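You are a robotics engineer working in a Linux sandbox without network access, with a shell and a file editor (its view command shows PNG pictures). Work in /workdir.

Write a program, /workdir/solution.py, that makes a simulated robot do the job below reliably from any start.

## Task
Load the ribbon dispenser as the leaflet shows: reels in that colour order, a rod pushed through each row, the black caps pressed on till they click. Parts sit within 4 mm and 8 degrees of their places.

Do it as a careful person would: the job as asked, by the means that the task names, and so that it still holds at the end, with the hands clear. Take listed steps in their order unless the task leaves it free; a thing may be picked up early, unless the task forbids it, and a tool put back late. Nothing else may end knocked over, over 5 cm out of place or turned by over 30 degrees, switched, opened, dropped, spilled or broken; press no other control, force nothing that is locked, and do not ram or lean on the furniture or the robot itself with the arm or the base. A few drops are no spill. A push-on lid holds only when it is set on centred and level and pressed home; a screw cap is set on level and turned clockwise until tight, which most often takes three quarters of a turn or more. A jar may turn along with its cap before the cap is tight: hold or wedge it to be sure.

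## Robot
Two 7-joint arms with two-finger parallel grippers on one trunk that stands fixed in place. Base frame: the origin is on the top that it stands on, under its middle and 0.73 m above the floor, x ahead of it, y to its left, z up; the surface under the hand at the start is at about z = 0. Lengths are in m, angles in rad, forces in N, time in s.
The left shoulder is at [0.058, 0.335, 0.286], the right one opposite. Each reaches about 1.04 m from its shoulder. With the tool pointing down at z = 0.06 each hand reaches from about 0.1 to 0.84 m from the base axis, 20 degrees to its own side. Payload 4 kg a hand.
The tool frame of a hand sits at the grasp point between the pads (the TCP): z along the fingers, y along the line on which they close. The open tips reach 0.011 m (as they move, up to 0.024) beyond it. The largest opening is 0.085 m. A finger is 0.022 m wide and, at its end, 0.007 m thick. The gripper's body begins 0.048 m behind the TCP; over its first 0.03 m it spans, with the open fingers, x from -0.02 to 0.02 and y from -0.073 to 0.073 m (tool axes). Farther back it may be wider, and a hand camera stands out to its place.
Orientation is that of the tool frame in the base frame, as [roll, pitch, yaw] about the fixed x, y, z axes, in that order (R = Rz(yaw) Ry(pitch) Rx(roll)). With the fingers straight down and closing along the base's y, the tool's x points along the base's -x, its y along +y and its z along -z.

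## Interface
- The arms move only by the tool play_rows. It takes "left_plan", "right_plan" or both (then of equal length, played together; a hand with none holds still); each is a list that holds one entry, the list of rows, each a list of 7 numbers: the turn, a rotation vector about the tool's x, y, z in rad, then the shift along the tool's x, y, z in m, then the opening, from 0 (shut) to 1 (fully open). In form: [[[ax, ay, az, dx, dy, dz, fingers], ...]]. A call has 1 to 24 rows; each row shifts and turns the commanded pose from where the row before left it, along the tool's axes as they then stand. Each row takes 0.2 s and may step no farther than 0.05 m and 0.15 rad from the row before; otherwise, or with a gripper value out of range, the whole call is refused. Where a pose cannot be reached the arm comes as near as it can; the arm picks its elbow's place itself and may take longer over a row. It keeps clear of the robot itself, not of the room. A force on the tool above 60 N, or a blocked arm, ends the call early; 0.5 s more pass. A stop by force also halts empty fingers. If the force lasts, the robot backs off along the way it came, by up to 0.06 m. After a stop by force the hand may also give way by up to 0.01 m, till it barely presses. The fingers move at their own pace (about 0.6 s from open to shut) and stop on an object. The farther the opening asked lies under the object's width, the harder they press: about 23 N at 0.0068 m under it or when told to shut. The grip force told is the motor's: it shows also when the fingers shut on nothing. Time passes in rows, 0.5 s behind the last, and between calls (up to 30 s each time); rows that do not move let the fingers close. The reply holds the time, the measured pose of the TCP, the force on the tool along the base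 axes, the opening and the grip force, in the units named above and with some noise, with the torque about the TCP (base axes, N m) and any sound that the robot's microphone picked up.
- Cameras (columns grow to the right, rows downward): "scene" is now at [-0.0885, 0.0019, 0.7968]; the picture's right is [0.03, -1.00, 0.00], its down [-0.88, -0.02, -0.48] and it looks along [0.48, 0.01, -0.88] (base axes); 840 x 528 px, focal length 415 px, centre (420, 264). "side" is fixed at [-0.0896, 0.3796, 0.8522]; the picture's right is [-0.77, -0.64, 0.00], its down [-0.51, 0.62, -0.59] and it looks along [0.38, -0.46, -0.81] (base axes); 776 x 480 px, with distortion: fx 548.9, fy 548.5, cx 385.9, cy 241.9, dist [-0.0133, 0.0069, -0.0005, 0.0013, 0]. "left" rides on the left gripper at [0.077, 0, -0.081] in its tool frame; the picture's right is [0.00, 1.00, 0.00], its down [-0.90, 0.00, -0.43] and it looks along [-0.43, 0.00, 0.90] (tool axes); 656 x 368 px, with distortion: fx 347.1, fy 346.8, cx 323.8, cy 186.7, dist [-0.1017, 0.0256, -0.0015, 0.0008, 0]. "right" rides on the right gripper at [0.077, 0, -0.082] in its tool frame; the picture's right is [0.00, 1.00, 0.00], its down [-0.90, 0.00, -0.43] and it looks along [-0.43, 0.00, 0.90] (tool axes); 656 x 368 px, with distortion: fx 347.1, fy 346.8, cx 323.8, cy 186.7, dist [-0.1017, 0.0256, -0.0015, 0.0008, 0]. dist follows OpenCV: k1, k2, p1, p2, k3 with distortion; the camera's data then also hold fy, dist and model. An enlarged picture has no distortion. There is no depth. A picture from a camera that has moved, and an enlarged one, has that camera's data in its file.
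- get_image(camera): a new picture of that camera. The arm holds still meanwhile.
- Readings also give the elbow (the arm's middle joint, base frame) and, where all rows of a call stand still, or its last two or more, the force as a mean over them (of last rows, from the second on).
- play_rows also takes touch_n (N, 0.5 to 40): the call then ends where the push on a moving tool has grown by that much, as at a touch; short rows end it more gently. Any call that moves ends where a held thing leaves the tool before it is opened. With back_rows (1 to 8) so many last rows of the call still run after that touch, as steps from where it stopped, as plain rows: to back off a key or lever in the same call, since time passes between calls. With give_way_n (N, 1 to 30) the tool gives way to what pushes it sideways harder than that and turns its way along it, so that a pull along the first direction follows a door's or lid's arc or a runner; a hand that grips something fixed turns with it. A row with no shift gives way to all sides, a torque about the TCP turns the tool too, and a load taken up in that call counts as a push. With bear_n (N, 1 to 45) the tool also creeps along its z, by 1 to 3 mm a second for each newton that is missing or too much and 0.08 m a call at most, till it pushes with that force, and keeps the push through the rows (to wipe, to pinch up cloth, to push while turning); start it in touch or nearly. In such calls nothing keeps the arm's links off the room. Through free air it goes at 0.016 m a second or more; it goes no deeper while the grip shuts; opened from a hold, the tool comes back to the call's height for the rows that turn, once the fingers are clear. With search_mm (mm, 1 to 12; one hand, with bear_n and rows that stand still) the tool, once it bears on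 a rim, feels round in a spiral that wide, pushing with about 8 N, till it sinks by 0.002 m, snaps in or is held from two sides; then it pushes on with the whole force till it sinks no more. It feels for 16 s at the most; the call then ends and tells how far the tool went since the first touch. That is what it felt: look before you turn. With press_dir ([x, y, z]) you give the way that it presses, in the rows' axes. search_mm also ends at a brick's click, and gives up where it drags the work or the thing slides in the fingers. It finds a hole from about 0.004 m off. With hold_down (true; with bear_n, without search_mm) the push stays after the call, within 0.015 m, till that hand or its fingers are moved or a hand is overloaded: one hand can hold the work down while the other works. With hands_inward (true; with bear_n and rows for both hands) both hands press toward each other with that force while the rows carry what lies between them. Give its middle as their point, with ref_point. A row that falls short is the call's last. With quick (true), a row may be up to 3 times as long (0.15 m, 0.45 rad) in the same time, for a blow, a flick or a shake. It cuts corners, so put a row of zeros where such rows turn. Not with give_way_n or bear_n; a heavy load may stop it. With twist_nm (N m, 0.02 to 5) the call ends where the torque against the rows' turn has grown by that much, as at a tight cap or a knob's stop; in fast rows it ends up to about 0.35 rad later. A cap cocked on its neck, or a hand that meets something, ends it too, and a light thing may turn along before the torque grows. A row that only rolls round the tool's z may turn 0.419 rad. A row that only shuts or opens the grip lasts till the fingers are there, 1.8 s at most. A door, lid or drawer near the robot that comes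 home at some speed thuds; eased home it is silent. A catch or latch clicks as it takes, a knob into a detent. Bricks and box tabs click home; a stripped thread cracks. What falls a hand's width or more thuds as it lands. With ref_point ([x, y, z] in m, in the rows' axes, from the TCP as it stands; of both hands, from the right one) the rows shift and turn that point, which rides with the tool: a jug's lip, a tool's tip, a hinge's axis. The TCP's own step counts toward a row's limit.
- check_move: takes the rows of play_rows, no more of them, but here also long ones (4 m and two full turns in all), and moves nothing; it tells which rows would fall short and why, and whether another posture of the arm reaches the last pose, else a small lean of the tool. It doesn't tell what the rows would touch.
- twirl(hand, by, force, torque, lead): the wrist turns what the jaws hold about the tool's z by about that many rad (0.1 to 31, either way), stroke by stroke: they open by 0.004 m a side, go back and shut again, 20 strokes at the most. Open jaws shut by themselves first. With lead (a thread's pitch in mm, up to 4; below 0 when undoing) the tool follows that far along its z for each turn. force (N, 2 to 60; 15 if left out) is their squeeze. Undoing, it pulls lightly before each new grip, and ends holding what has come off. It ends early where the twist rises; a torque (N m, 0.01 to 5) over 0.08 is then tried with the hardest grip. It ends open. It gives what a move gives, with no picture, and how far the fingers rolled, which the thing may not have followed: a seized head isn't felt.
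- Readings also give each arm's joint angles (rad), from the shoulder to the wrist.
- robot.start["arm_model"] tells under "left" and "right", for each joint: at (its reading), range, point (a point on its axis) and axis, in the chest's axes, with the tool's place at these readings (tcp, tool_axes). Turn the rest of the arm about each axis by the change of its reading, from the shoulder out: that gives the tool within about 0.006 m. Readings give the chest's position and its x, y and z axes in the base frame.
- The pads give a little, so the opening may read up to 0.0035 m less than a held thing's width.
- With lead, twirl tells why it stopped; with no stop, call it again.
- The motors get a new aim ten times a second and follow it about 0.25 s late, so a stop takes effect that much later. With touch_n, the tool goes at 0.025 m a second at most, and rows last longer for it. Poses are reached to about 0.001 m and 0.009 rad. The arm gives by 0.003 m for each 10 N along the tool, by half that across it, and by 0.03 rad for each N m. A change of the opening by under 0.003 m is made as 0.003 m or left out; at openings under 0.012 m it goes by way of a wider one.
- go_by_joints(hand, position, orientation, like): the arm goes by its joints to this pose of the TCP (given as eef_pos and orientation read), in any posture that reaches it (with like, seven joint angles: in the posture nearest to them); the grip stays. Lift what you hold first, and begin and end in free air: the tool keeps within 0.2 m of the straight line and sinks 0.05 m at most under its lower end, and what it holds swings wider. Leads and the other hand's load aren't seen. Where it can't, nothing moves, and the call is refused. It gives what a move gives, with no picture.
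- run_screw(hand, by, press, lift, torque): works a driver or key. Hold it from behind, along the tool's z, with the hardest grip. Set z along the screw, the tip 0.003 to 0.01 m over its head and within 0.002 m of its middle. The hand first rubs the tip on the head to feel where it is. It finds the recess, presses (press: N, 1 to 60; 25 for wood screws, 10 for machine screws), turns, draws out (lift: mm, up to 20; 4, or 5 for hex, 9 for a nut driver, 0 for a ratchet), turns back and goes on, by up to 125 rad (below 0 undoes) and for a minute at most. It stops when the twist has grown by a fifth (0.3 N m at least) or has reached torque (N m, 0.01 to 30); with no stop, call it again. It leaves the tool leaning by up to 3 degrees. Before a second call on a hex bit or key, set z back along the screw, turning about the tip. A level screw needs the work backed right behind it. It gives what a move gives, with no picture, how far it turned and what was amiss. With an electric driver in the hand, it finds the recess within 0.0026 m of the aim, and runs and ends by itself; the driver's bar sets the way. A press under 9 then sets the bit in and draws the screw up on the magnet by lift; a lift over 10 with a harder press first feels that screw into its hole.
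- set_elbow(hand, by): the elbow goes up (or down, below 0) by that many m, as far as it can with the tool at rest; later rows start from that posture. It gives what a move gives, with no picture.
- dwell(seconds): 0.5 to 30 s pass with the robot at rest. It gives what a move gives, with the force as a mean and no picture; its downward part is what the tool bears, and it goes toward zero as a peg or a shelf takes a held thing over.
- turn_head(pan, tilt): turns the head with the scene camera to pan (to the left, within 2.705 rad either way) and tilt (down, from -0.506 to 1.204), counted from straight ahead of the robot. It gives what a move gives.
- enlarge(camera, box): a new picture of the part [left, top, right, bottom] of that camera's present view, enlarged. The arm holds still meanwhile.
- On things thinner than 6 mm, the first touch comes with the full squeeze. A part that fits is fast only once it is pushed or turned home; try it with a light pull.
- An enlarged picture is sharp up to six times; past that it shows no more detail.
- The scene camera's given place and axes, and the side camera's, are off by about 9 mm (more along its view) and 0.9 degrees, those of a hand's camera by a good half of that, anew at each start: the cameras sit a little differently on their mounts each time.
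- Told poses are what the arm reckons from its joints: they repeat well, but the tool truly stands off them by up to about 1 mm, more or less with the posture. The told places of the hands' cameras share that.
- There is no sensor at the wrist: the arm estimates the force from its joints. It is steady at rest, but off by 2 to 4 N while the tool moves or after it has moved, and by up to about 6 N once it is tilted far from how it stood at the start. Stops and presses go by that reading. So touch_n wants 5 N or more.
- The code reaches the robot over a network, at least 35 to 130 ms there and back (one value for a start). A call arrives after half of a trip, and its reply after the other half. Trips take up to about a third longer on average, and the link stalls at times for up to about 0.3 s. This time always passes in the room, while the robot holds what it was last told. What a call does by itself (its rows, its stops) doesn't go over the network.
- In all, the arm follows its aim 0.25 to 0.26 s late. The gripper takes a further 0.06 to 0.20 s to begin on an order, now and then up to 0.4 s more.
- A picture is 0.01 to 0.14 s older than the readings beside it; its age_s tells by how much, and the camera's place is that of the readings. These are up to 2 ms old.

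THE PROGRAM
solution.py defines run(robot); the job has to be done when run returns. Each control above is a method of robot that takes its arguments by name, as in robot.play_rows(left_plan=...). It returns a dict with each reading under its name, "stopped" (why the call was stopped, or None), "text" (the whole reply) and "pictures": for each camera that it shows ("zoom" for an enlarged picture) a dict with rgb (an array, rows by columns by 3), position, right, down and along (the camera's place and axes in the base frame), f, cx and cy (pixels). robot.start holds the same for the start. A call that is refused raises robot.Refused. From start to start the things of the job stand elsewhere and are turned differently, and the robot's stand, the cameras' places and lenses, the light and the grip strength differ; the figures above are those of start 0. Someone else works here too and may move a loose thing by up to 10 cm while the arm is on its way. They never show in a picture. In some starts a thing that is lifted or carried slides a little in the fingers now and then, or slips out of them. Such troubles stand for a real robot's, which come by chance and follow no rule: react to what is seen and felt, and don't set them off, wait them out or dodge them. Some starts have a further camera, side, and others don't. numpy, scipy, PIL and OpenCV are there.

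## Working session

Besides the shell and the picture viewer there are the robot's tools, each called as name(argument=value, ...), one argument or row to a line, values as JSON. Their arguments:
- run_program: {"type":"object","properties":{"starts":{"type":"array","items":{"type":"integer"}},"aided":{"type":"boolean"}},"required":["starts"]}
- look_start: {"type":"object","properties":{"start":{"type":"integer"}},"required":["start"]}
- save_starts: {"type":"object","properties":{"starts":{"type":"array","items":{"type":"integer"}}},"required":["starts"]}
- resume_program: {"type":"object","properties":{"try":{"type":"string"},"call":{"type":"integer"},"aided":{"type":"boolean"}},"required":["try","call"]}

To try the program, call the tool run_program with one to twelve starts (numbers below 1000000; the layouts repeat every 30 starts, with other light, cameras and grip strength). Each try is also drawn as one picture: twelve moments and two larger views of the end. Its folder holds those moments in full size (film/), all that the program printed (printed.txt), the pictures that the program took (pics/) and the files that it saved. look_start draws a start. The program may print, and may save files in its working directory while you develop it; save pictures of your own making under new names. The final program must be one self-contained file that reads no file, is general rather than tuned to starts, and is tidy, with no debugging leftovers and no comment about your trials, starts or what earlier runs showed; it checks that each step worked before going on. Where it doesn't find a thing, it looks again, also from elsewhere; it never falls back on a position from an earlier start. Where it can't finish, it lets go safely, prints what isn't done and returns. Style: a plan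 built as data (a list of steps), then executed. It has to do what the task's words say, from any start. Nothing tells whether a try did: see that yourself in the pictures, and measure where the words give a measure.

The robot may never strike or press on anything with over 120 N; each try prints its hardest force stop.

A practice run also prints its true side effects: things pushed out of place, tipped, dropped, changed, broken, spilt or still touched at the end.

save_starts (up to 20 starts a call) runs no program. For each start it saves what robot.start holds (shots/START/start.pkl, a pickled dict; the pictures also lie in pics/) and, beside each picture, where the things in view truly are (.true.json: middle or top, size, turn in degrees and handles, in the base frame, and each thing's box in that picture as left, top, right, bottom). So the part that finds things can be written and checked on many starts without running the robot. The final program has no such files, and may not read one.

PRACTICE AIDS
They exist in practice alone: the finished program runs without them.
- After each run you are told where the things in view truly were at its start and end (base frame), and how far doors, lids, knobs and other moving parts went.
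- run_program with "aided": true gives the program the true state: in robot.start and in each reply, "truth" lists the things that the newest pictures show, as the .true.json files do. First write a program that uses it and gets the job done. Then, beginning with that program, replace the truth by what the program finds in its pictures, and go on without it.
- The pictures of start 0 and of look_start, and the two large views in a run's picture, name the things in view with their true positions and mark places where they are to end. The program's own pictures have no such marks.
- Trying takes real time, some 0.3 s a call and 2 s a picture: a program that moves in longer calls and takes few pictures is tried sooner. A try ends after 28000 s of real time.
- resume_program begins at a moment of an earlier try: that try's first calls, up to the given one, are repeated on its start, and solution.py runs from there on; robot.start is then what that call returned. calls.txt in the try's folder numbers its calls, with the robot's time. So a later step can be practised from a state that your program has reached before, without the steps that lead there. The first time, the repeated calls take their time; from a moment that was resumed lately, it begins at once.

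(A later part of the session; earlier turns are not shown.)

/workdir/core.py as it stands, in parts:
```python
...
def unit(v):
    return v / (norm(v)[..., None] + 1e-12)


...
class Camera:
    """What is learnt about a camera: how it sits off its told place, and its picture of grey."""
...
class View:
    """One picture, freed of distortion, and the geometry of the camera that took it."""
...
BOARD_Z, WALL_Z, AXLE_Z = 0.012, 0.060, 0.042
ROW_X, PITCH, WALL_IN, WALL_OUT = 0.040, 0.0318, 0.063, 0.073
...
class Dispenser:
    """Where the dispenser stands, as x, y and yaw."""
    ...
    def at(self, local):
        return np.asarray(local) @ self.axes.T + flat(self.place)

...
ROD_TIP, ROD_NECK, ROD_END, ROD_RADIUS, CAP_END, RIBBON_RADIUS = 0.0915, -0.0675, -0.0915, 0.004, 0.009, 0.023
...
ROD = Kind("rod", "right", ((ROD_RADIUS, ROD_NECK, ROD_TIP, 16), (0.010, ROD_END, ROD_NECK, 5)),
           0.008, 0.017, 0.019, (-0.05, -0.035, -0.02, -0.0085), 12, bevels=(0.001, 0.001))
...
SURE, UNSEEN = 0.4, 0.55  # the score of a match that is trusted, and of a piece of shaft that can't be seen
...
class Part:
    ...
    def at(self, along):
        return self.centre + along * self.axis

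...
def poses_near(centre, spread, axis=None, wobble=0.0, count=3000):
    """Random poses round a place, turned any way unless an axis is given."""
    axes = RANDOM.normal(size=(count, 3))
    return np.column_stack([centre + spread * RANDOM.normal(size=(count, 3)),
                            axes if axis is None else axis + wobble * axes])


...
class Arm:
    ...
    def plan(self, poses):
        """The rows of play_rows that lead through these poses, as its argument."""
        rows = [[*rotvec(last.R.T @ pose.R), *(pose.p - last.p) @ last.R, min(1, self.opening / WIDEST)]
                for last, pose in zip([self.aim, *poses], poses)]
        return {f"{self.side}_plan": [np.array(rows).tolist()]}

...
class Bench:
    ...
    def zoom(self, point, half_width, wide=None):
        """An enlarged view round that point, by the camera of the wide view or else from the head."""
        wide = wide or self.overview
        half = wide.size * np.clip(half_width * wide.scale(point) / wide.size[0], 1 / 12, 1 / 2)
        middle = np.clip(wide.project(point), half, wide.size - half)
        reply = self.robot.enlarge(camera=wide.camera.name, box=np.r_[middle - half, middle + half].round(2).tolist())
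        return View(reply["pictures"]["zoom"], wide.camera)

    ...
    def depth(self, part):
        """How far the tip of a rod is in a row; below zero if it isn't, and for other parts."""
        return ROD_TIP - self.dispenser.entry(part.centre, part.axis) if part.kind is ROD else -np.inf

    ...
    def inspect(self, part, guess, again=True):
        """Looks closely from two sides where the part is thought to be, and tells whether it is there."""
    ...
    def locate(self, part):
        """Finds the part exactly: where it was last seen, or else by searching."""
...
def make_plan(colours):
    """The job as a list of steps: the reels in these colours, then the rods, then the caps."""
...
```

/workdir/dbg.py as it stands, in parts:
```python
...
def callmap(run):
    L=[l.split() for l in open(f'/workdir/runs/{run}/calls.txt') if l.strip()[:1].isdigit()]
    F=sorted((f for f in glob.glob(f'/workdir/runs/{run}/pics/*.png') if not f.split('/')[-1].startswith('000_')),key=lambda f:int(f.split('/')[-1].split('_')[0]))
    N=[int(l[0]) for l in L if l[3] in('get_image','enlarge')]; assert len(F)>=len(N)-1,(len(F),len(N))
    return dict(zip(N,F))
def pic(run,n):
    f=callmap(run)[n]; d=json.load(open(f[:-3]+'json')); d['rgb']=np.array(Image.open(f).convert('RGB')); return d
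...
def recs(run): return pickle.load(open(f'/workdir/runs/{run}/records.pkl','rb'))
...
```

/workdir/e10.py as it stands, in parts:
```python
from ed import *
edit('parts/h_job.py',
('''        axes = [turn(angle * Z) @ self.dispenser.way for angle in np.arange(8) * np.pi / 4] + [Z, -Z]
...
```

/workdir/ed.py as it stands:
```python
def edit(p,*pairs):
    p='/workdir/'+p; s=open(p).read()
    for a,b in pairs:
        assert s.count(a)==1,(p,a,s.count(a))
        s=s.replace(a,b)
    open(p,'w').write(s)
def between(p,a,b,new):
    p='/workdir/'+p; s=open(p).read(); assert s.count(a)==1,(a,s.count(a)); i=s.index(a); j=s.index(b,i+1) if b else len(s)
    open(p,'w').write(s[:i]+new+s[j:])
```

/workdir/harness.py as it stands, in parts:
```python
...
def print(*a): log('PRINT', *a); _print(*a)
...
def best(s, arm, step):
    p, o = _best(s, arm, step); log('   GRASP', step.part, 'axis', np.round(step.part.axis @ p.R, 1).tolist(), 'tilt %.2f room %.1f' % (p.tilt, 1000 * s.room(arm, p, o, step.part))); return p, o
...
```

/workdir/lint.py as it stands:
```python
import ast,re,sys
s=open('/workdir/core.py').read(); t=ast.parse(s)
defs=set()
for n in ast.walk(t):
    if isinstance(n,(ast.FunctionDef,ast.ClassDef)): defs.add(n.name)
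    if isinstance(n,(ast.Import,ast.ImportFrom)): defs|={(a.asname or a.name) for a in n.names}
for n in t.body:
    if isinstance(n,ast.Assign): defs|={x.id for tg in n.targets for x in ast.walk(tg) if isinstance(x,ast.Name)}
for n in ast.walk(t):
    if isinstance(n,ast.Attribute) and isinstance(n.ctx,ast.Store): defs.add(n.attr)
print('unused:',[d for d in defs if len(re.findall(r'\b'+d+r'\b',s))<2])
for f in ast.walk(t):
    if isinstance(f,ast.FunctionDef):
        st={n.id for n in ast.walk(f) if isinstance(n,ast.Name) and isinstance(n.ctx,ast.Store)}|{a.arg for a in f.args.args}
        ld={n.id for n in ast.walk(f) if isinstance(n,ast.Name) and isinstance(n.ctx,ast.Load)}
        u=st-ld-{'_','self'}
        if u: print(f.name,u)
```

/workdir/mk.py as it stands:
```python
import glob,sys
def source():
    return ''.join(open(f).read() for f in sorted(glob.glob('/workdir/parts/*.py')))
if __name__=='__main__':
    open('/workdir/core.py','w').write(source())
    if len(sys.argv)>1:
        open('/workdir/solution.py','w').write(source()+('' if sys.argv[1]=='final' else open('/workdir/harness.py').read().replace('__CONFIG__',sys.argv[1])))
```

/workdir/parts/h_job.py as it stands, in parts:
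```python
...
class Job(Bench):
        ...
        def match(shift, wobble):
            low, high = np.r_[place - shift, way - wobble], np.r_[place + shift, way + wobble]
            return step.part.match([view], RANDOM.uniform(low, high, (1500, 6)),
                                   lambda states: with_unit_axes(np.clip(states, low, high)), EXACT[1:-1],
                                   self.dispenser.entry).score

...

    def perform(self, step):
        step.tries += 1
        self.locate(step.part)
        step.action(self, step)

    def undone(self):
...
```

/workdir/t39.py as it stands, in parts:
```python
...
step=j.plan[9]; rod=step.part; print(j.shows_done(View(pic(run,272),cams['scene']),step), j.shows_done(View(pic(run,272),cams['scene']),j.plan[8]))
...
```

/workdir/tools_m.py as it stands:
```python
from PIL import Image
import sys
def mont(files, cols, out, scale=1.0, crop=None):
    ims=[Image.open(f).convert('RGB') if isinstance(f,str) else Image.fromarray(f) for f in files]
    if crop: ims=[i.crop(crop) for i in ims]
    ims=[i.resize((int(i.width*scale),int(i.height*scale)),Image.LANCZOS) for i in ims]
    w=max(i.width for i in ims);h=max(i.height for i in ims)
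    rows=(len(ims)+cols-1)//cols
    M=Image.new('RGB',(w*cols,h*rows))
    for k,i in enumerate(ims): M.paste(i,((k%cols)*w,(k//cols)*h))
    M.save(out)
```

View /workdir/runs/051_start31088/film.png

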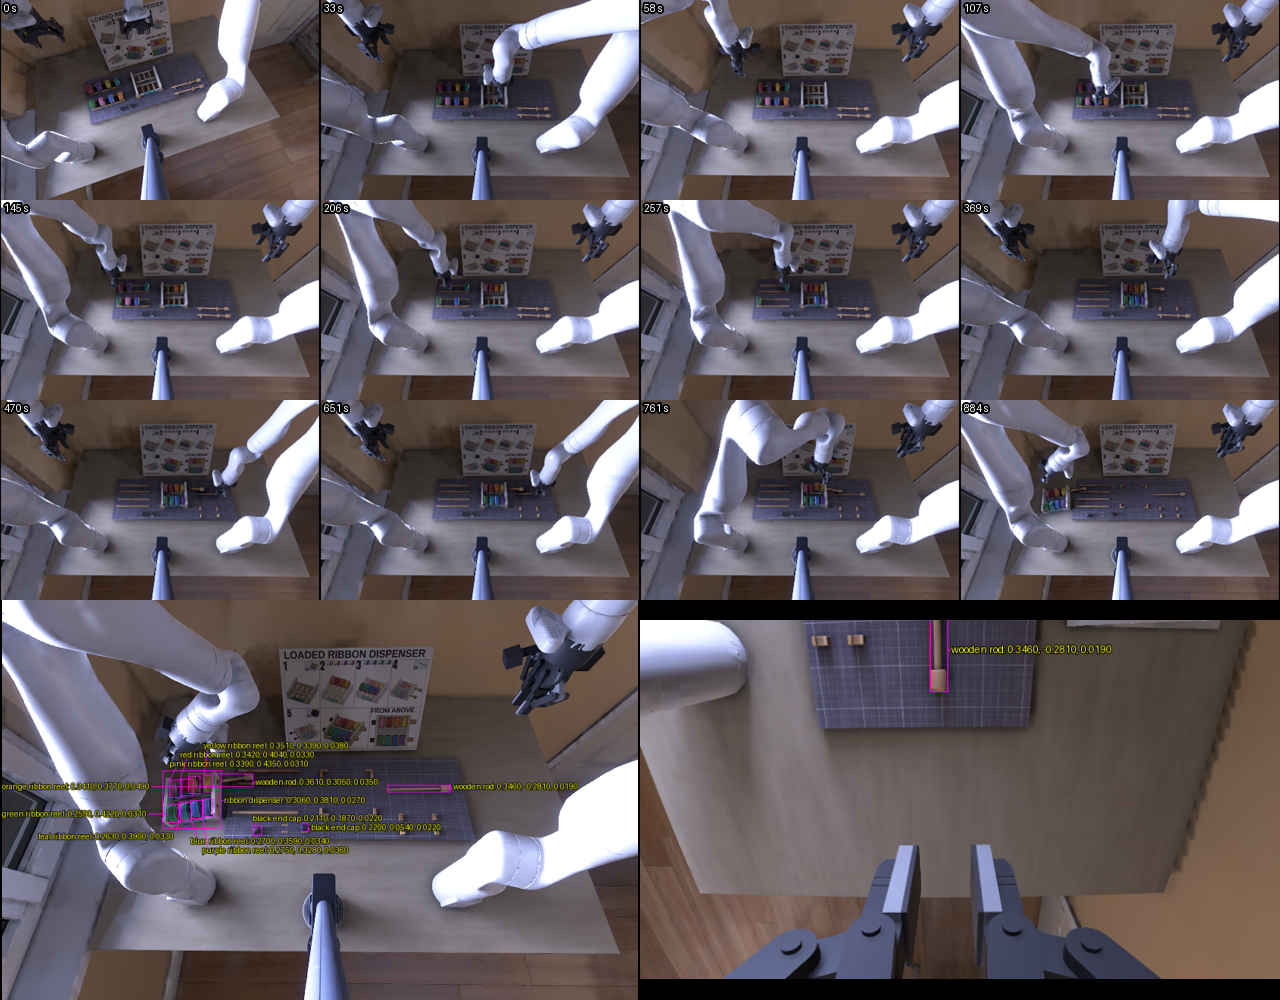

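```bash
cd /workdir; python3 - <<'E'
from ed import *
edit('parts/h_job.py',("""    def perform(self, step):
        step.tries += 1
        self.locate(step.part)
        step.action(self, step)
""","""    def row_match(self, step, view):
        \"\"\"The rod, however deep it may be in the step's row, that the view bears out best.\"\"\"
        hole = self.dispenser.at([step.place[0], -WALL_OUT, AXLE_Z])

        def through_hole(states):
            axes = unit(states[:, 3:])
            along = np.clip(((states[:, :3] - hole) * axes).sum(1, keepdims=True), -ROD_TIP, -ROD_NECK)
            return np.column_stack([hole + along * axes, axes])

        return step.part.match([view], poses_near(hole, 0.07, self.dispenser.way, 0.07), through_hole,
                               entry=self.dispenser.entry)

    def left_in_row(self, step):
        \"\"\"Looks whether a failed try has left a rod in the step's row, and takes it for the step's rod if so.\"\"\"
        if step.part.kind is not ROD or not step.tries:
            return False
        seen = self.row_match(step, self.zoom(self.dispenser.at([0, -0.15, AXLE_Z]), 0.2))
        return seen.score > SURE and self.inspect(step.part, seen, False)

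    def perform(self, step):
        found = self.left_in_row(step)
        step.tries += 1
        if not found:
            self.locate(step.part)
        step.action(self, step)
"""))
E
python3 mk.py >/dev/null; cat t39.py | head -30; grep -h "sightings.*wood" runs/04[56]*/log.txt runs/051*/log.txt | cut -c1-100 | head -5; ls runs | grep -E "^04[345]"
```

```text
from t35 import *
run='042_start21166'; cams,D=calibrate(run); M=callmap(run)
class J(Job):
    def __init__(s): s.dispenser=D; s.scene=cams['scene']; s.fitted=[]; s.misses=[]; s.plan=make_plan('yellow orange red pink purple blue teal green'.split()); s.parts=[x.part for x in s.plan]; s.leaflet=Leaflet(View(pic(run,6),cams['scene']))
j=J()
for st in j.plan[:9]: j.note_done(st)
step=j.plan[9]; rod=step.part; print(j.shows_done(View(pic(run,272),cams['scene']),step), j.shows_done(View(pic(run,272),cams['scene']),j.plan[8]))
V=[View(pic(run,n),cams['right']) for n in(274,277)]; ims=[]
for y in(-0.085,-0.07,-0.05,-0.02,-0.0055):
    g=replace(rod,centre=D.at([-0.04,y,0.042]),axis=D.way); s=j.closest_match(rod,g,V); print(y,'%.2f'%s.score,D.local(s.centre)*1000,np.round(s.axis,2).tolist(),'depth %.3f'%j.depth(s),j.sunk(s,rod))
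    if y==-0.085: ims+=[draw(s,v,400) for v in V]
for v in V+[View(pic(run,272),cams['scene'])]:
    for g in j.sightings(rod,[v])[:2]:
        s=j.closest_match(rod,g,V); print('sight %.2f'%g.score,D.local(g.centre)*1000,'%.2f'%s.score,D.local(s.centre)*1000,np.round(s.axis,2).tolist(),'depth %.3f'%j.depth(s),j.sunk(s,rod))
mont(ims,2,'v.png')
   sightings [38, 39] wood rod 0.61[ 201 -241   28] 0.61[ 159 -235   28] 0.33[ 159 -187   28] 0.30[ 
   sightings [360] wood rod
   sightings [365, 366] wood rod 0.60[ 246 -133   28] 0.42[309 215  28] 0.39[354 215  28] 0.35[199 -
   sightings [365, 366] wood rod 0.60[ 246 -133   28] 0.41[309 216  28] 0.39[354 213  28] 0.37[332 -
   sightings [42, 43] wood rod 0.65[ 208 -290   28] 0.64[ 250 -290   28] 0.31[ 209 -252   28] 0.30[ 
043_start21166
044_start17
044_start21034
044_start21166
044_start319
044_start5019
044_start6027
045_start21034
045_start21133
045_start21166
```

```bash
cd /workdir; cat > t40.py <<'E'
from dbg import *
import re,sys
from multiprocessing import Pool
class J(Job):
    def __init__(s): pass
def one(run):
    R=recs(run); out=[]; seenv=set(); plan=make_plan('yellow orange red pink purple blue teal green'.split())
    for r in R:
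        n,m,g=r['views'][0]
        if r['who']=='match' and n[1]=='zoom' and r['kind']=='reel' and n[0] not in seenv and len(seenv)<4:
            seenv.add(n[0]); j=J(); j.dispenser=Dispenser(r['place']); v=View(pic(run,n[0]),Camera('scene',m,g))
            s=[j.row_match(st,v) for st in plan[8:10]]
            out.append('%d:'%n[0]+' '.join('%.2f/%d'%(x.score,1000*max(-1,j.depth(x))) for x in s))
    return run+' '+' | '.join(out)
if __name__=='__main__':
    with Pool(4) as p:
        for l in p.imap(one,[d[5:] for a in sys.argv[1:] for d in sorted(glob.glob(f'runs/{a}_*'))]): print(l)
E
python3 t40.py 045 046 051
```

```text
045_start21034 198:0.26/156 0.34/156 | 229:0.51/81 0.34/156 | 273:0.30/89 0.34/156 | 353:0.42/158 0.32/156
045_start21133 175:0.24/115 0.27/154 | 219:0.24/115 0.26/153 | 250:0.48/80 0.27/115 | 294:0.22/113 0.27/139
045_start21166 197:0.25/137 0.34/156 | 228:0.47/77 0.33/157 | 271:0.30/113 0.34/156 | 351:0.45/159 0.33/156
046_start31022 85:0.29/113 0.35/156 | 225:0.25/112 0.33/156 | 284:0.47/158 0.46/156 | 374:0.49/159 0.45/157
046_start31055 196:0.27/157 0.30/156 | 254:0.48/158 0.45/158 | 345:0.51/157 0.51/156
046_start31088 201:0.23/141 0.29/155 | 258:0.42/155 0.39/155 | 280:0.43/159 0.39/156 | 376:0.50/158 0.43/159
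046_start31121 200:0.24/137 0.33/156 | 259:0.45/156 0.42/157 | 348:0.50/158 0.45/157
046_start31154 65:0.26/156 0.33/156 | 203:0.25/113 0.32/156 | 262:0.46/156 0.43/157 | 355:0.45/157 0.41/157
046_start31187 205:0.24/109 0.32/156 | 264:0.45/156 0.43/157 | 356:0.47/158 0.43/158
046_start31220 197:0.25/62 0.28/158 | 256:0.50/158 0.41/157 | 277:0.50/158 0.41/157 | 327:0.50/158 0.42/157
046_start31253 196:0.28/157 0.29/157 | 227:0.28/157 0.29/157 | 286:0.48/158 0.44/158 | 378:0.50/157 0.46/157
046_start31286 197:0.25/155 0.31/157 | 254:0.43/156 0.42/158 | 344:0.45/158 0.47/157
046_start31319 200:0.25/155 0.32/156 | 260:0.41/156 0.40/156 | 351:0.42/156 0.39/156
051_start31088 201:0.23/156 0.28/155 | 231:0.43/75 0.30/154 | 283:0.42/76 0.28/154 | 314:0.41/76 0.28/154
051_start31253 195:0.27/157 0.30/157 | 226:0.58/72 0.29/157 | 276:0.57/74 0.29/157 | 325:0.50/77 0.29/157
```

```bash
cd /workdir; python3 - <<'E'
from ed import *
edit('parts/h_job.py',("return seen.score > SURE and self.inspect(step.part, seen, False)","return seen.score > 0.9 * SURE and self.inspect(step.part, seen, False)"))
E
python3 mk.py "{'shifts':{'wood far':0.05,'wood near':0.085}}"
```

```text
(no output)
```

run_program(
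  starts=[31253,31088],
)

```text
start 31253: the program ran to its end; ended at 897 s after 546 calls; force stops 0; side effects: none; picture: runs/052_start31253/film.png
truly, at the start (base frame, m): green ribbon reel middle [0.292, 0.346, 0.036], turned 0.0 degrees; teal ribbon reel middle [0.387, 0.19, 0.036], turned 0.0 degrees; blue ribbon reel middle [0.292, 0.242, 0.036], turned 0.0 degrees; purple ribbon reel middle [0.387, 0.294, 0.036], turned 0.0 degrees; wooden rod middle [0.253, -0.187, 0.027], turned -157.0 degrees; pink ribbon reel middle [0.292, 0.294, 0.036], turned 0.0 degrees; red ribbon reel middle [0.387, 0.346, 0.036], turned 0.0 degrees; orange ribbon reel middle [0.292, 0.19, 0.036], turned 0.0 degrees; yellow ribbon reel middle [0.387, 0.242, 0.036], turned 0.0 degrees; wooden rod middle [0.211, -0.188, 0.027], turned -157.0 degrees; black end cap middle [0.222, 0.154, 0.022], turned 0.0 degrees; black end cap middle [0.222, 0.209, 0.022], turned 0.0 degrees; ribbon dispenser middle [0.335, 0.03, 0.036], turned -90.0 degrees; ribbon leaflet middle [0.594, 0.041, 0.133], turned -92.0 degrees; ribbon work board middle [0.325, 0.03, 0.013], turned -90.0 degrees
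truly, at the end (base frame, m): green ribbon reel middle [0.294, 0.079, 0.042], turned -180.0 degrees; teal ribbon reel middle [0.296, 0.047, 0.042], turned 0.0 degrees; blue ribbon reel middle [0.296, 0.014, 0.042], turned 0.0 degrees; purple ribbon reel middle [0.296, -0.017, 0.042], turned 0.0 degrees; wooden rod middle [0.375, 0.024, 0.041], turned -180.0 degrees; pink ribbon reel middle [0.374, 0.079, 0.042], turned -180.0 degrees; red ribbon reel middle [0.376, 0.046, 0.042], turned 0.0 degrees; orange ribbon reel middle [0.376, 0.015, 0.042], turned 0.0 degrees; yellow ribbon reel middle [0.376, -0.017, 0.042], turned 0.0 degrees; wooden rod middle [0.295, 0.024, 0.041], turned -180.0 degrees; black end cap middle [0.295, 0.113, 0.041], turned 0.0 degrees; black end cap middle [0.375, 0.113, 0.041], turned 0.0 degrees
wood rod of the far row: the rod won't go home
orange reel of the far row: no longer seen in its place
wood rod of the far row: the rod had stuck, and has been drawn out for a new start
wood rod of the near row: the shaft's edges can't be made out
black cap of the far row: the fingers did not shut on the black cap as they should
black cap of the far row: the black cap needs a better grip
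Done: the dispenser is loaded.

start 31088: the program ran to its end; ended at 716 s after 451 calls; force stops 0; side effects: none; picture: runs/052_start31088/film.png
truly, at the start (base frame, m): green ribbon reel middle [0.292, 0.246, 0.036], turned 0.0 degrees; teal ribbon reel middle [0.387, 0.09, 0.036], turned 0.0 degrees; blue ribbon reel middle [0.292, 0.142, 0.036], turned 0.0 degrees; purple ribbon reel middle [0.387, 0.194, 0.036], turned 0.0 degrees; wooden rod middle [0.253, -0.287, 0.027], turned -157.0 degrees; pink ribbon reel middle [0.292, 0.194, 0.036], turned 0.0 degrees; red ribbon reel middle [0.387, 0.246, 0.036], turned 0.0 degrees; orange ribbon reel middle [0.292, 0.09, 0.036], turned 0.0 degrees; yellow ribbon reel middle [0.387, 0.142, 0.036], turned 0.0 degrees; wooden rod middle [0.211, -0.288, 0.027], turned -157.0 degrees; black end cap middle [0.222, 0.054, 0.022], turned 0.0 degrees; black end cap middle [0.222, 0.109, 0.022], turned 0.0 degrees; ribbon leaflet middle [0.59, -0.088, 0.133], turned -89.0 degrees; ribbon dispenser middle [0.335, -0.07, 0.036], turned -90.0 degrees; ribbon work board middle [0.325, -0.07, 0.013], turned -90.0 degrees
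truly, at the end (base frame, m): green ribbon reel middle [0.296, -0.021, 0.042], turned 0.0 degrees; teal ribbon reel middle [0.296, -0.053, 0.042], turned 0.0 degrees; blue ribbon reel middle [0.296, -0.085, 0.042], turned 0.0 degrees; purple ribbon reel middle [0.296, -0.117, 0.042], turned 0.0 degrees; wooden rod middle [0.375, -0.074, 0.041], turned -180.0 degrees; pink ribbon reel middle [0.376, -0.021, 0.042], turned 0.0 degrees; red ribbon reel middle [0.376, -0.053, 0.042], turned 0.0 degrees; orange ribbon reel middle [0.376, -0.085, 0.042], turned 0.0 degrees; yellow ribbon reel middle [0.376, -0.116, 0.042], turned 0.0 degrees; wooden rod middle [0.295, -0.075, 0.041], turned -180.0 degrees; black end cap middle [0.375, 0.014, 0.041], turned 0.0 degrees; black end cap middle [0.295, 0.014, 0.041], turned 0.0 degrees
wood rod of the far row: something is in the way of the right fingers
wood rod of the far row: the rod had stuck, and has been drawn out for a new start
wood rod of the near row: the shaft's edges can't be made out
Done: the dispenser is loaded.
```

```bash
cd /workdir; python3 lint.py; awk 'length>120' parts/*.py; python3 mk.py "{'random':(2,1,2),'spin':0.15}"
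```

```text
unused: ['run']
```

run_program(
  starts=[35001,35104,35207,35310,35413,35516],
)

```text
start 35001: the program ran to its end; ended at 3927 s after 2747 calls; force stops 0; side effects: none; picture: runs/053_start35001/film.png
truly, at the start (base frame, m): green ribbon reel middle [0.292, 0.346, 0.036], turned 0.0 degrees; teal ribbon reel middle [0.387, 0.19, 0.036], turned 0.0 degrees; blue ribbon reel middle [0.292, 0.242, 0.036], turned 0.0 degrees; purple ribbon reel middle [0.387, 0.294, 0.036], turned 0.0 degrees; wooden rod middle [0.253, -0.187, 0.027], turned -157.0 degrees; pink ribbon reel middle [0.292, 0.294, 0.036], turned 0.0 degrees; red ribbon reel middle [0.387, 0.346, 0.036], turned 0.0 degrees; orange ribbon reel middle [0.292, 0.19, 0.036], turned 0.0 degrees; yellow ribbon reel middle [0.387, 0.242, 0.036], turned 0.0 degrees; wooden rod middle [0.211, -0.188, 0.027], turned -157.0 degrees; black end cap middle [0.222, 0.154, 0.022], turned 0.0 degrees; black end cap middle [0.222, 0.209, 0.022], turned 0.0 degrees; ribbon dispenser middle [0.335, 0.03, 0.036], turned -90.0 degrees; ribbon work board middle [0.325, 0.03, 0.013], turned -90.0 degrees; ribbon leaflet middle [0.582, -0.038, 0.133], turned -91.0 degrees
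truly, at the end (base frame, m): green ribbon reel middle [0.302, 0.079, 0.044], turned -177.0 degrees; teal ribbon reel middle [0.305, 0.047, 0.044], turned 1.0 degrees; blue ribbon reel middle [0.305, 0.016, 0.044], turned -177.0 degrees; purple ribbon reel middle [0.306, -0.016, 0.044], turned -177.0 degrees; wooden rod middle [0.253, -0.195, 0.026], turned -171.0 degrees; pink ribbon reel middle [0.381, 0.082, 0.049], turned -177.0 degrees; red ribbon reel middle [0.383, 0.051, 0.049], turned -177.0 degrees; orange ribbon reel middle [0.384, 0.019, 0.049], turned 2.0 degrees; yellow ribbon reel middle [0.386, -0.012, 0.049], turned -176.0 degrees; wooden rod middle [0.211, -0.197, 0.026], turned -171.0 degrees; black end cap middle [0.22, 0.154, 0.022], turned 0.0 degrees; black end cap middle [0.219, 0.209, 0.022], turned 0.0 degrees
ocket
orange reel of the far row: the orange reel needs a better grip
red reel of the far row: the red reel won't go into its pocket
red reel of the far row: the red reel slipped out of the fingers
pink reel of the far row: the pink reel needs a better grip
pink reel of the far row: the pink reel won't go into its pocket
purple reel of the near row: the purple reel isn't seen in its place
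purple reel of the near row: no longer seen in its place
purple reel of the near row: the purple reel isn't seen in its place
purple reel of the near row: no longer seen in its place
purple reel of the near row: the purple reel isn't seen in its place
blue reel of the near row: the blue reel isn't seen in its place
purple reel of the near row: no longer seen in its place
yellow reel of the far row: the yellow reel won't go into its pocket
yellow reel of the far row: the yellow reel needs a better grip
yellow reel of the far row: the yellow reel isn't seen in its place
purple reel of the near row: the purple reel isn't seen in its place
blue reel of the near row: no longer seen in its place
green reel of the near row: no longer seen in its place
blue reel of the near row: the blue reel isn't seen in its place
blue reel of the near row: no longer seen in its place
blue reel of the near row: the blue reel isn't seen in its place
purple reel of the near row: no longer seen in its place
blue reel of the near row: no longer seen in its place
green reel of the near row: the green reel isn't seen in its place
teal reel of the near row: no longer seen in its place
green reel of the near row: no longer seen in its place
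teal reel of the near row: the teal reel isn't seen in its place
green reel of the near row: the green reel isn't seen in its place
green reel of the near row: no longer seen in its place
purple reel of the near row: the purple reel isn't seen in its place
blue reel of the near row: the blue reel isn't seen in its place
purple reel of the near row: no longer seen in its place
blue reel of the near row: no longer seen in its place
purple reel of the near row: the purple reel isn't seen in its place
blue reel of the near row: the blue reel isn't seen in its place
purple reel of the near row: no longer seen in its place
blue reel of the near row: no longer seen in its place
Stopped: the purple reel of the near row failed 9 times
Not done: purple reel of the near row, wood rod of the far row, wood rod of the near row, black cap of the far row, black cap of the near row

start 35104: the program ran to its end; ended at 948 s after 575 calls; force stops 0; side effects: none; picture: runs/053_start35104/film.png
truly, at the start (base frame, m): green ribbon reel middle [0.242, 0.296, 0.036], turned 0.0 degrees; teal ribbon reel middle [0.337, 0.14, 0.036], turned 0.0 degrees; blue ribbon reel middle [0.242, 0.192, 0.036], turned 0.0 degrees; purple ribbon reel middle [0.337, 0.244, 0.036], turned 0.0 degrees; wooden rod middle [0.203, -0.238, 0.027], turned -157.0 degrees; pink ribbon reel middle [0.242, 0.244, 0.036], turned 0.0 degrees; red ribbon reel middle [0.337, 0.296, 0.036], turned 0.0 degrees; orange ribbon reel middle [0.242, 0.14, 0.036], turned 0.0 degrees; yellow ribbon reel middle [0.337, 0.192, 0.036], turned 0.0 degrees; wooden rod middle [0.161, -0.238, 0.027], turned -157.0 degrees; black end cap middle [0.172, 0.104, 0.022], turned 0.0 degrees; black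 end cap middle [0.172, 0.159, 0.022], turned 0.0 degrees; ribbon leaflet middle [0.554, 0.026, 0.133], turned -87.0 degrees; ribbon dispenser middle [0.285, -0.02, 0.036], turned -90.0 degrees; ribbon work board middle [0.275, -0.02, 0.013], turned -90.0 degrees
truly, at the end (base frame, m): green ribbon reel middle [0.244, 0.028, 0.042], turned -180.0 degrees; teal ribbon reel middle [0.245, -0.003, 0.042], turned 0.0 degrees; blue ribbon reel middle [0.244, -0.035, 0.042], turned -180.0 degrees; purple ribbon reel middle [0.245, -0.067, 0.042], turned 0.0 degrees; wooden rod middle [0.325, -0.025, 0.041], turned -180.0 degrees; pink ribbon reel middle [0.326, 0.028, 0.042], turned -180.0 degrees; red ribbon reel middle [0.325, -0.003, 0.042], turned 0.0 degrees; orange ribbon reel middle [0.326, -0.035, 0.042], turned 0.0 degrees; yellow ribbon reel middle [0.326, -0.067, 0.042], turned 0.0 degrees; wooden rod middle [0.245, -0.025, 0.041], turned 0.0 degrees; black end cap middle [0.244, 0.064, 0.041], turned -180.0 degrees; black end cap middle [0.325, 0.064, 0.041], turned -180.0 degrees
red reel of the far row: the red reel slipped out of the fingers
red reel of the far row: the red reel needs a better grip
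pink reel of the far row: the pink reel slipped out of the fingers
pink reel of the far row: something is in the way to the pink reel
pink reel of the far row: the pink reel needs a better grip
wood rod of the near row: the wood rod slipped out of the fingers
black cap of the far row: the black cap slipped out of the fingers
black cap of the near row: the black cap slipped out of the fingers
black cap of the near row: the black cap needs a better grip
Done: the dispenser is loaded.

start 35207: the program ran to its end; ended at 915 s after 555 calls; force stops 0; side effects: none; picture: runs/053_start35207/film.png
truly, at the start (base frame, m): green ribbon reel middle [0.242, 0.296, 0.036], turned 0.0 degrees; teal ribbon reel middle [0.337, 0.14, 0.036], turned 0.0 degrees; blue ribbon reel middle [0.242, 0.192, 0.036], turned 0.0 degrees; purple ribbon reel middle [0.337, 0.244, 0.036], turned 0.0 degrees; wooden rod middle [0.203, -0.238, 0.027], turned -157.0 degrees; pink ribbon reel middle [0.242, 0.244, 0.036], turned 0.0 degrees; red ribbon reel middle [0.337, 0.296, 0.036], turned 0.0 degrees; orange ribbon reel middle [0.242, 0.14, 0.036], turned 0.0 degrees; yellow ribbon reel middle [0.337, 0.192, 0.036], turned 0.0 degrees; wooden rod middle [0.161, -0.238, 0.027], turned -157.0 degrees; black end cap middle [0.172, 0.104, 0.022], turned 0.0 degrees; black end cap middle [0.172, 0.159, 0.022], turned 0.0 degrees; ribbon leaflet middle [0.553, 0.059, 0.133], turned -90.0 degrees; ribbon dispenser middle [0.285, -0.02, 0.036], turned -90.0 degrees; ribbon work board middle [0.275, -0.02, 0.013], turned -90.0 degrees
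truly, at the end (base frame, m): green ribbon reel middle [0.245, 0.028, 0.042], turned -180.0 degrees; teal ribbon reel middle [0.244, -0.003, 0.042], turned -180.0 degrees; blue ribbon reel middle [0.246, -0.035, 0.042], turned 0.0 degrees; purple ribbon reel middle [0.246, -0.067, 0.042], turned 0.0 degrees; wooden rod middle [0.325, -0.026, 0.041], turned -180.0 degrees; pink ribbon reel middle [0.324, 0.029, 0.042], turned -180.0 degrees; red ribbon reel middle [0.326, -0.003, 0.042], turned 0.0 degrees; orange ribbon reel middle [0.326, -0.036, 0.042], turned -180.0 degrees; yellow ribbon reel middle [0.325, -0.067, 0.042], turned 1.0 degrees; wooden rod middle [0.245, -0.025, 0.041], turned -180.0 degrees; black end cap middle [0.245, 0.064, 0.041], turned -180.0 degrees; black end cap middle [0.325, 0.063, 0.041], turned 0.0 degrees
yellow reel of the far row: the yellow reel slipped out of the fingers
yellow reel of the far row: the yellow reel needs a better grip
yellow reel of the far row: the yellow reel needs a better grip
orange reel of the far row: the orange reel slipped out of the fingers
blue reel of the near row: the blue reel slipped out of the fingers
wood rod of the near row: the wood rod slipped out of the fingers
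black cap of the far row: the black cap slipped out of the fingers
black cap of the near row: the black cap slipped out of the fingers
Done: the dispenser is loaded.

start 35310: the program ran to its end; ended at 1529 s after 884 calls; force stops 0; side effects: none; picture: runs/053_start35310/film.png
truly, at the start (base frame, m): green ribbon reel middle [0.292, 0.246, 0.036], turned 0.0 degrees; teal ribbon reel middle [0.387, 0.09, 0.036], turned 0.0 degrees; blue ribbon reel middle [0.292, 0.142, 0.036], turned 0.0 degrees; purple ribbon reel middle [0.387, 0.194, 0.036], turned 0.0 degrees; wooden rod middle [0.253, -0.287, 0.027], turned -157.0 degrees; pink ribbon reel middle [0.292, 0.194, 0.036], turned 0.0 degrees; red ribbon reel middle [0.387, 0.246, 0.036], turned 0.0 degrees; orange ribbon reel middle [0.292, 0.09, 0.036], turned 0.0 degrees; yellow ribbon reel middle [0.387, 0.142, 0.036], turned 0.0 degrees; wooden rod middle [0.211, -0.288, 0.027], turned -157.0 degrees; black end cap middle [0.222, 0.054, 0.022], turned 0.0 degrees; black end cap middle [0.222, 0.109, 0.022], turned 0.0 degrees; ribbon leaflet middle [0.599, -0.146, 0.133], turned -90.0 degrees; ribbon dispenser middle [0.335, -0.07, 0.036], turned -90.0 degrees; ribbon work board middle [0.325, -0.07, 0.013], turned -90.0 degrees
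truly, at the end (base frame, m): green ribbon reel middle [0.296, -0.021, 0.042], turned -180.0 degrees; teal ribbon reel middle [0.294, -0.053, 0.042], turned 0.0 degrees; blue ribbon reel middle [0.294, -0.085, 0.042], turned 0.0 degrees; purple ribbon reel middle [0.296, -0.117, 0.042], turned 0.0 degrees; wooden rod middle [0.375, -0.075, 0.041], turned -180.0 degrees; pink ribbon reel middle [0.374, -0.022, 0.042], turned 0.0 degrees; red ribbon reel middle [0.374, -0.053, 0.042], turned 0.0 degrees; orange ribbon reel middle [0.374, -0.085, 0.042], turned 0.0 degrees; yellow ribbon reel middle [0.375, -0.117, 0.042], turned -180.0 degrees; wooden rod middle [0.295, -0.075, 0.041], turned -180.0 degrees; black end cap middle [0.295, 0.014, 0.041], turned -180.0 degrees; black end cap middle [0.375, 0.014, 0.041], turned 0.0 degrees; ribbon leaflet middle [0.599, -0.146, 0.133], turned -90.0 degrees
yellow reel of the far row: the yellow reel slipped out of the fingers
yellow reel of the far row: the fingers did not shut on the yellow reel as they should
yellow reel of the far row: something is in the way to the yellow reel
green reel of the near row: the green reel slipped out of the fingers
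yellow reel of the far row: the yellow reel needs a better grip
wood rod of the far row: the wood rod slipped out of the fingers
black cap of the far row: the black cap slipped out of the fingers
black cap of the far row: the cap didn't click
black cap of the far row: the black cap needs a better grip
black cap of the near row: the black cap slipped out of the fingers
black cap of the near row: the black cap needs a better grip
black cap of the near row: the fingers did not shut on the black cap as they should
black cap of the near row: the black cap needs a better grip
Done: the dispenser is loaded.

start 35413: the program ran to its end; ended at 893 s after 538 calls; force stops 0; side effects: none; picture: runs/053_start35413/film.png
truly, at the start (base frame, m): green ribbon reel middle [0.292, 0.246, 0.036], turned 0.0 degrees; teal ribbon reel middle [0.387, 0.09, 0.036], turned 0.0 degrees; blue ribbon reel middle [0.292, 0.142, 0.036], turned 0.0 degrees; purple ribbon reel middle [0.387, 0.194, 0.036], turned 0.0 degrees; wooden rod middle [0.253, -0.288, 0.027], turned -157.0 degrees; pink ribbon reel middle [0.292, 0.194, 0.036], turned 0.0 degrees; red ribbon reel middle [0.387, 0.246, 0.036], turned 0.0 degrees; orange ribbon reel middle [0.292, 0.09, 0.036], turned 0.0 degrees; yellow ribbon reel middle [0.387, 0.142, 0.036], turned 0.0 degrees; wooden rod middle [0.211, -0.288, 0.027], turned -157.0 degrees; black end cap middle [0.222, 0.054, 0.022], turned 0.0 degrees; black end cap middle [0.222, 0.109, 0.022], turned 0.0 degrees; ribbon dispenser middle [0.335, -0.07, 0.036], turned -90.0 degrees; ribbon work board middle [0.325, -0.07, 0.013], turned -90.0 degrees; ribbon leaflet middle [0.591, -0.066, 0.133], turned -94.0 degrees
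truly, at the end (base frame, m): green ribbon reel middle [0.294, -0.021, 0.042], turned 0.0 degrees; teal ribbon reel middle [0.296, -0.054, 0.042], turned 0.0 degrees; blue ribbon reel middle [0.294, -0.085, 0.042], turned 0.0 degrees; purple ribbon reel middle [0.296, -0.117, 0.042], turned 0.0 degrees; wooden rod middle [0.375, -0.075, 0.041], turned -180.0 degrees; pink ribbon reel middle [0.376, -0.021, 0.042], turned 0.0 degrees; red ribbon reel middle [0.376, -0.054, 0.042], turned 0.0 degrees; orange ribbon reel middle [0.376, -0.086, 0.042], turned 0.0 degrees; yellow ribbon reel middle [0.376, -0.117, 0.042], turned 0.0 degrees; wooden rod middle [0.295, -0.075, 0.041], turned -180.0 degrees; black end cap middle [0.295, 0.014, 0.041], turned -180.0 degrees; black end cap middle [0.375, 0.014, 0.041], turned -180.0 degrees
blue reel of the near row: the blue reel slipped out of the fingers
green reel of the near row: the green reel slipped out of the fingers
wood rod of the far row: the wood rod slipped out of the fingers
black cap of the far row: the black cap slipped out of the fingers
black cap of the near row: the black cap slipped out of the fingers
Done: the dispenser is loaded.

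start 35516: the program ran to its end; ended at 2112 s after 1336 calls; force stops 0; side effects: none; picture: runs/053_start35516/film.png
truly, at the start (base frame, m): green ribbon reel middle [0.292, 0.296, 0.036], turned 0.0 degrees; teal ribbon reel middle [0.387, 0.14, 0.036], turned 0.0 degrees; blue ribbon reel middle [0.292, 0.192, 0.036], turned 0.0 degrees; purple ribbon reel middle [0.387, 0.244, 0.036], turned 0.0 degrees; wooden rod middle [0.253, -0.238, 0.027], turned -157.0 degrees; pink ribbon reel middle [0.292, 0.244, 0.036], turned 0.0 degrees; red ribbon reel middle [0.387, 0.296, 0.036], turned 0.0 degrees; orange ribbon reel middle [0.292, 0.14, 0.036], turned 0.0 degrees; yellow ribbon reel middle [0.387, 0.192, 0.036], turned 0.0 degrees; wooden rod middle [0.211, -0.238, 0.027], turned -157.0 degrees; black end cap middle [0.222, 0.104, 0.022], turned 0.0 degrees; black end cap middle [0.222, 0.159, 0.022], turned 0.0 degrees; ribbon dispenser middle [0.335, -0.02, 0.036], turned -90.0 degrees; ribbon leaflet middle [0.588, -0.086, 0.133], turned -90.0 degrees; ribbon work board middle [0.325, -0.02, 0.013], turned -90.0 degrees
truly, at the end (base frame, m): green ribbon reel middle [0.295, 0.029, 0.042], turned 0.0 degrees; teal ribbon reel middle [0.294, -0.004, 0.042], turned 0.0 degrees; blue ribbon reel middle [0.294, -0.035, 0.042], turned 0.0 degrees; purple ribbon reel middle [0.295, -0.068, 0.042], turned 0.0 degrees; wooden rod middle [0.375, -0.026, 0.041], turned -180.0 degrees; pink ribbon reel middle [0.375, 0.028, 0.042], turned 0.0 degrees; red ribbon reel middle [0.374, -0.004, 0.042], turned 0.0 degrees; orange ribbon reel middle [0.376, -0.035, 0.042], turned 0.0 degrees; yellow ribbon reel middle [0.376,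 -0.067, 0.042], turned 0.0 degrees; wooden rod middle [0.295, -0.025, 0.041], turned -180.0 degrees; black end cap middle [0.294, 0.063, 0.041], turned 0.0 degrees; black end cap middle [0.374, 0.063, 0.041], turned 179.0 degrees
blue reel of the near row: the blue reel slipped out of the fingers
blue reel of the near row: the blue reel needs a better grip
teal reel of the near row: the teal reel slipped out of the fingers
wood rod of the far row: the wood rod slipped out of the fingers
black cap of the far row: the black cap slipped out of the fingers
black cap of the far row: something is in the way to the black cap
black cap of the near row: something is in the way to the black cap
black cap of the near row: the black cap is nowhere to be seen
black cap of the near row: something is in the way to the black cap
black cap of the near row: the black cap is nowhere to be seen
black cap of the near row: the black cap needs a better grip
Once more: the black cap slipped out of the fingers
black cap of the near row: something is in the way to the black cap
Done: the dispenser is loaded.
```

```bash
cd /workdir; grep -v "shows_done.*True" runs/053_start35001/log.txt | cut -c1-170 | sed -n '1p;16,75p'
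```

```text
DROPS {'pink far': (0.9389268087405532, array([ 0.2,  0.3, -0.2])), 'orange far': (0.522287171297347, array([0.2, 0.2, 0.2])), 'wood near': (0.5384644782120938, array([0.
STEP yellow reel of the far row try 1 call 40 t 68.9 real 59 cpu 13
   inspect [42, 45] yellow reel score 0.65 at [386.6 242.3  35.3] axis [0.01, -1.0, 0.0] 
   GRASP yellow reel axis [1.0, 0.0, -0.0] tilt 0.00 room 10.8
   feel left 48 calls 1 True [ 0.5 -0.5  0.2] F [1.3 0.9 2.3] w 66.5
   fit [51] scene 0.83 [334.7  30.    7.8] 
   check_hold [54] yellow reel score 0.62 at [373.6 -18.   96.2] axis [0.01, -1.0, -0.0] 
   feel left 56 calls 1 True [0.3 0.2 1. ] F [1.2 0.9 3.9] w 47.6
STEP orange reel of the far row try 1 call 59 t 108.1 real 77 cpu 16
   inspect [61, 64] orange reel score 0.69 at [291.5 189.7  35.3] axis [0.01, -1.0, 0.0] 
   GRASP orange reel axis [1.0, 0.0, -0.0] tilt 0.00 room 11.4
   feel left 67 calls 1 True [ 0.3  0.2 -0.6] F [1.4 0.1 3.1] w 66.5
   fit [70] scene 0.81 [334.7  30.    7.8] 
   DROP orange far
   TROUBLE call 74 the orange reel slipped out of the fingers goal [334.9  98.5 109.8] off [-0.5  0.1 -0.3] joints [0.93, 0.58, 0.31, 1.83, -0.16, 1.02, 0.81] [] F [ 1.3 
PRINT orange reel of the far row: the orange reel slipped out of the fingers
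   fit [79] scene 0.82 [334.7  30.1   8.1] 
STEP orange reel of the far row try 2 call 80 t 139.5 real 95 cpu 18
   inspect [83, 86] orange reel score 0.29 at [311.7 105.3  82.5] axis [-0.01, -0.93, -0.38] 
   inspect [83, 86] orange reel score 0.29 at [311.7 105.3  82.7] axis [-0.01, -0.92, -0.38] 
   sightings [87] orange reel 0.46[318 129  28]
   inspect [89, 93] orange reel score 0.64 at [316.1 131.7  21.2] axis [-0.01, 0.02, -1.0] 
   GRASP orange reel axis [0.7, 0.0, 0.7] tilt 0.78 room 2.0
   ELBOW call 97 left [359.1 226.9 564.2] [348.9 300.8 590.1]
   feel left 99 calls 1 True [-0.9  0.2 -0.7] F [2.3 2.5 2.1] w 66.1
   fit [102] scene 0.83 [334.7  30.1   8. ] 
PRINT orange reel of the far row: the orange reel needs a better grip
   check_hold [104] orange reel score 0.54 at [313.5 128.1  80.6] axis [0.01, 0.04, -1.0] 
   ELBOW call 106 left [192.   87.2 602.7] [219.8 128.8 618.9]
   feel left 108 calls 3 False [ 0.1  0.1 12. ] F [1.3 0.6 1.4] w 47.9
   fit [117] scene 0.81 [334.7  30.1   8.2] 
STEP orange reel of the far row try 3 call 118 t 210.5 real 139 cpu 27
   ELBOW call 123 left [155.  140.9 649. ] [176.2 187.  664. ]
   inspect [121, 125] orange reel score 0.66 at [380.1 137.4  36. ] axis [-0.01, 1.0, 0.0] 
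   GRASP orange reel axis [-1.0, 0.0, -0.0] tilt 0.00 room 17.2
   feel left 128 calls 1 True [-0.5  0.2  0.4] F [1.8 0.8 2. ] w 66.1
   fit [131] scene 0.80 [334.7  30.1   7.5] 
   check_hold [133] orange reel score 0.64 at [374.3  14.6  97.3] axis [-0.01, 1.0, -0.0] 
   feel left 135 calls 1 True [0.5 0.5 1.2] F [1.5 2.5 4.5] w 47.6
STEP red reel of the far row try 1 call 138 t 242.3 real 157 cpu 30
   inspect [141, 144] red reel score 0.71 at [386.2 346.2  35. ] axis [0.0, -1.0, -0.0] 
   GRASP red reel axis [1.0, 0.0, 0.0] tilt 0.00 room 10.9
   feel left 147 calls 1 True [-0.6 -0.  -0.3] F [2.6 1.5 2. ] w 66.5
   fit [150] scene 0.79 [334.7  30.1   8.7] 
   check_hold [153] red reel score 0.65 at [374.2  46.   97.1] axis [0.0, -1.0, -0.0] 
   feel left 155 calls 1 True [0.  0.3 1.5] F [1.7 1.4 3.4] w 47.3
STEP pink reel of the far row try 1 call 158 t 274.0 real 176 cpu 33
   inspect [160, 163] pink reel score 0.61 at [291.3 294.   34.5] axis [-0.01, 1.0, -0.01] 
   GRASP pink reel axis [-1.0, -0.0, 0.0] tilt 0.10 room 10.4
   feel left 166 calls 1 True [-0.8  0.3  0.8] F [1.1 1.4 2.2] w 66.5
   fit [169] scene 0.76 [334.8  30.2   9.1] 
   DROP pink far
   check_hold [174] pink reel score 0.52 at [374.4  84.6  80.8] axis [-0.01, 1.0, 0.02] 
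   feel left 176 calls 5 False [ 0.2 -0.   6.8] F [2.4 2.5 1.6] w 45.1
   TROUBLE call 182 the pink reel has slid in the fingers goal [374.4  72.7 109. ] off [-1.  -0.3  1. ] joints [1.0, 0.51, 0.45, 1.96, -0.34, 0.74, 1.23] [] F [1.  1.4 1.
PRINT pink reel of the far row: the pink reel has slid in the fingers
   check_hold [184] pink reel score 0.64 at [373.   76.2 103.8] axis [0.0, 1.0, -0.04] 
   feel left 186 calls 3 False [0.2 0.4 8.4] F [1.5 0.7 1. ] w 41.3
   fit [194] scene 0.29 [334.3  30.   -6.7] 
   fit [194] scene 0.48 [339.   29.5 -50.8] 
   shows_done 195 scene red reel False 0.34 0.51
```

```bash
cd /workdir; grep -v "shows_done.*True" runs/053_start35001/log.txt | cut -c1-150 | sed -n '76,100p'; sed -n 168,196p runs/053_start35001/calls.txt | tr '\n' ';'; python3 - <<'E'
from dbg import *
r='053_start35001'
M=callmap(r); print([n for n in M if 168<n<215])
ims=[pic(r,n)['rgb'] for n in (174,184,194)]+[pic(r,[n for n in M if n>195][0])['rgb']]
ims=[cv2.resize(i,(600,360)) for i in ims]
mont(ims,2,'v.png',1)
E
```

```text
   inspect [198, 201] red reel score 0.63 at [377.9  39.3  51.3] axis [-0.0, 0.89, 0.46] 
PRINT red reel of the far row: no longer seen in its place
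STEP red reel of the far row try 2 call 204 t 349.1 real 228 cpu 41
   inspect [207, 210] red reel score 0.65 at [378.   39.6  50.6] axis [0.0, 0.89, 0.46] 
   GRASP red reel axis [-1.0, 0.0, -0.0] tilt 0.48 room 11.7
   feel left 213 calls 1 True [ 0.4  0.4 -0.5] F [ 1.  -0.2  0.8] w 66.5
   fit [216] scene 0.52 [338.9  29.5 -50.1] 
   check_hold [218] red reel score 0.65 at [380.   43.7 101.8] axis [0.05, 1.0, -0.06] 
PRINT red reel of the far row: the red reel needs a better grip
   check_hold [220] red reel score 0.68 at [379.6  43.4 131.6] axis [0.05, 1.0, -0.06] 
   feel left 223 calls 3 False [ 0.6 -0.2 10.5] F [1.6 2.1 1.9] w 47.3
   fit [231] scene 0.52 [338.9  29.5 -51. ] 
STEP red reel of the far row try 3 call 232 t 394.0 real 260 cpu 46
   inspect [235, 238] red reel score 0.75 at [ 377.9 -182.9   35.7] axis [0.06, 1.0, -0.0] 
   GRASP red reel axis [-1.0, -0.0, 0.0] tilt 0.00 room 19.6
   feel left 241 calls 1 True [ 0.2 -0.4  0.1] F [1.2 1.1 0.8] w 66.1
   fit [244] scene 0.53 [339.   29.5 -51.6] 
   check_hold [247] red reel score 0.65 at [378.6  42.9  97.2] axis [0.05, 1.0, 0.01] 
   feel left 249 calls 3 False [-0.2 -1.  22. ] F [1.6 0.7 0. ] w 46.9
   check_hold [253] red reel score 0.64 at [378.4  43.9  76.3] axis [0.06, 1.0, -0.0] 
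   feel left 255 calls 3 False [ 0.5  0.8 10.6] F [ 2.   4.  -0.1] w 46.9
   check_hold [259] red reel score 0.62 at [379.   44.7  76.5] axis [0.06, 1.0, -0.02] 
   feel left 261 calls 3 False [-0.6 -0.2 23.4] F [1.3 1.3 3.2] w 46.9
   check_hold [265] red reel score 0.60 at [379.2  42.8  76.5] axis [0.05, 1.0, -0.01] 
   feel left 267 calls 3 False [ 0.2 -1.1  7.3] F [1.3 3.3 3.3] w 46.9
168 292.1 s play_rows;169 292.2 s enlarge;170 294.4 s play_rows;171 295.4 s play_rows;172 297.1 s play_rows;173 299.7 s play_rows;174 299.8 s get_image;175 301.3 s play_rows;176 302.9 s play_rows;177 304.0 s play_rows;178 305.4 s play_rows;179 306.2 s play_rows;180 307.3 s play_rows;181 309.1 s play_rows;182 310.6 s dwell;183 311.6 s play_rows;184 311.8 s get_image;185 316.0 s play_rows;186 318.9 s play_rows;187 319.7 s play_rows;188 321.0 s play_rows;189 322.0 s play_rows;190 323.2 s play_rows;191 324.2 s play_rows;192 327.2 s play_rows;193 329.0 s play_rows;194 329.1 s enlarge;195 329.3 s enlarge;196 334.9 s play_rows;[169, 174, 184, 194, 195, 198, 201, 207, 210]
```

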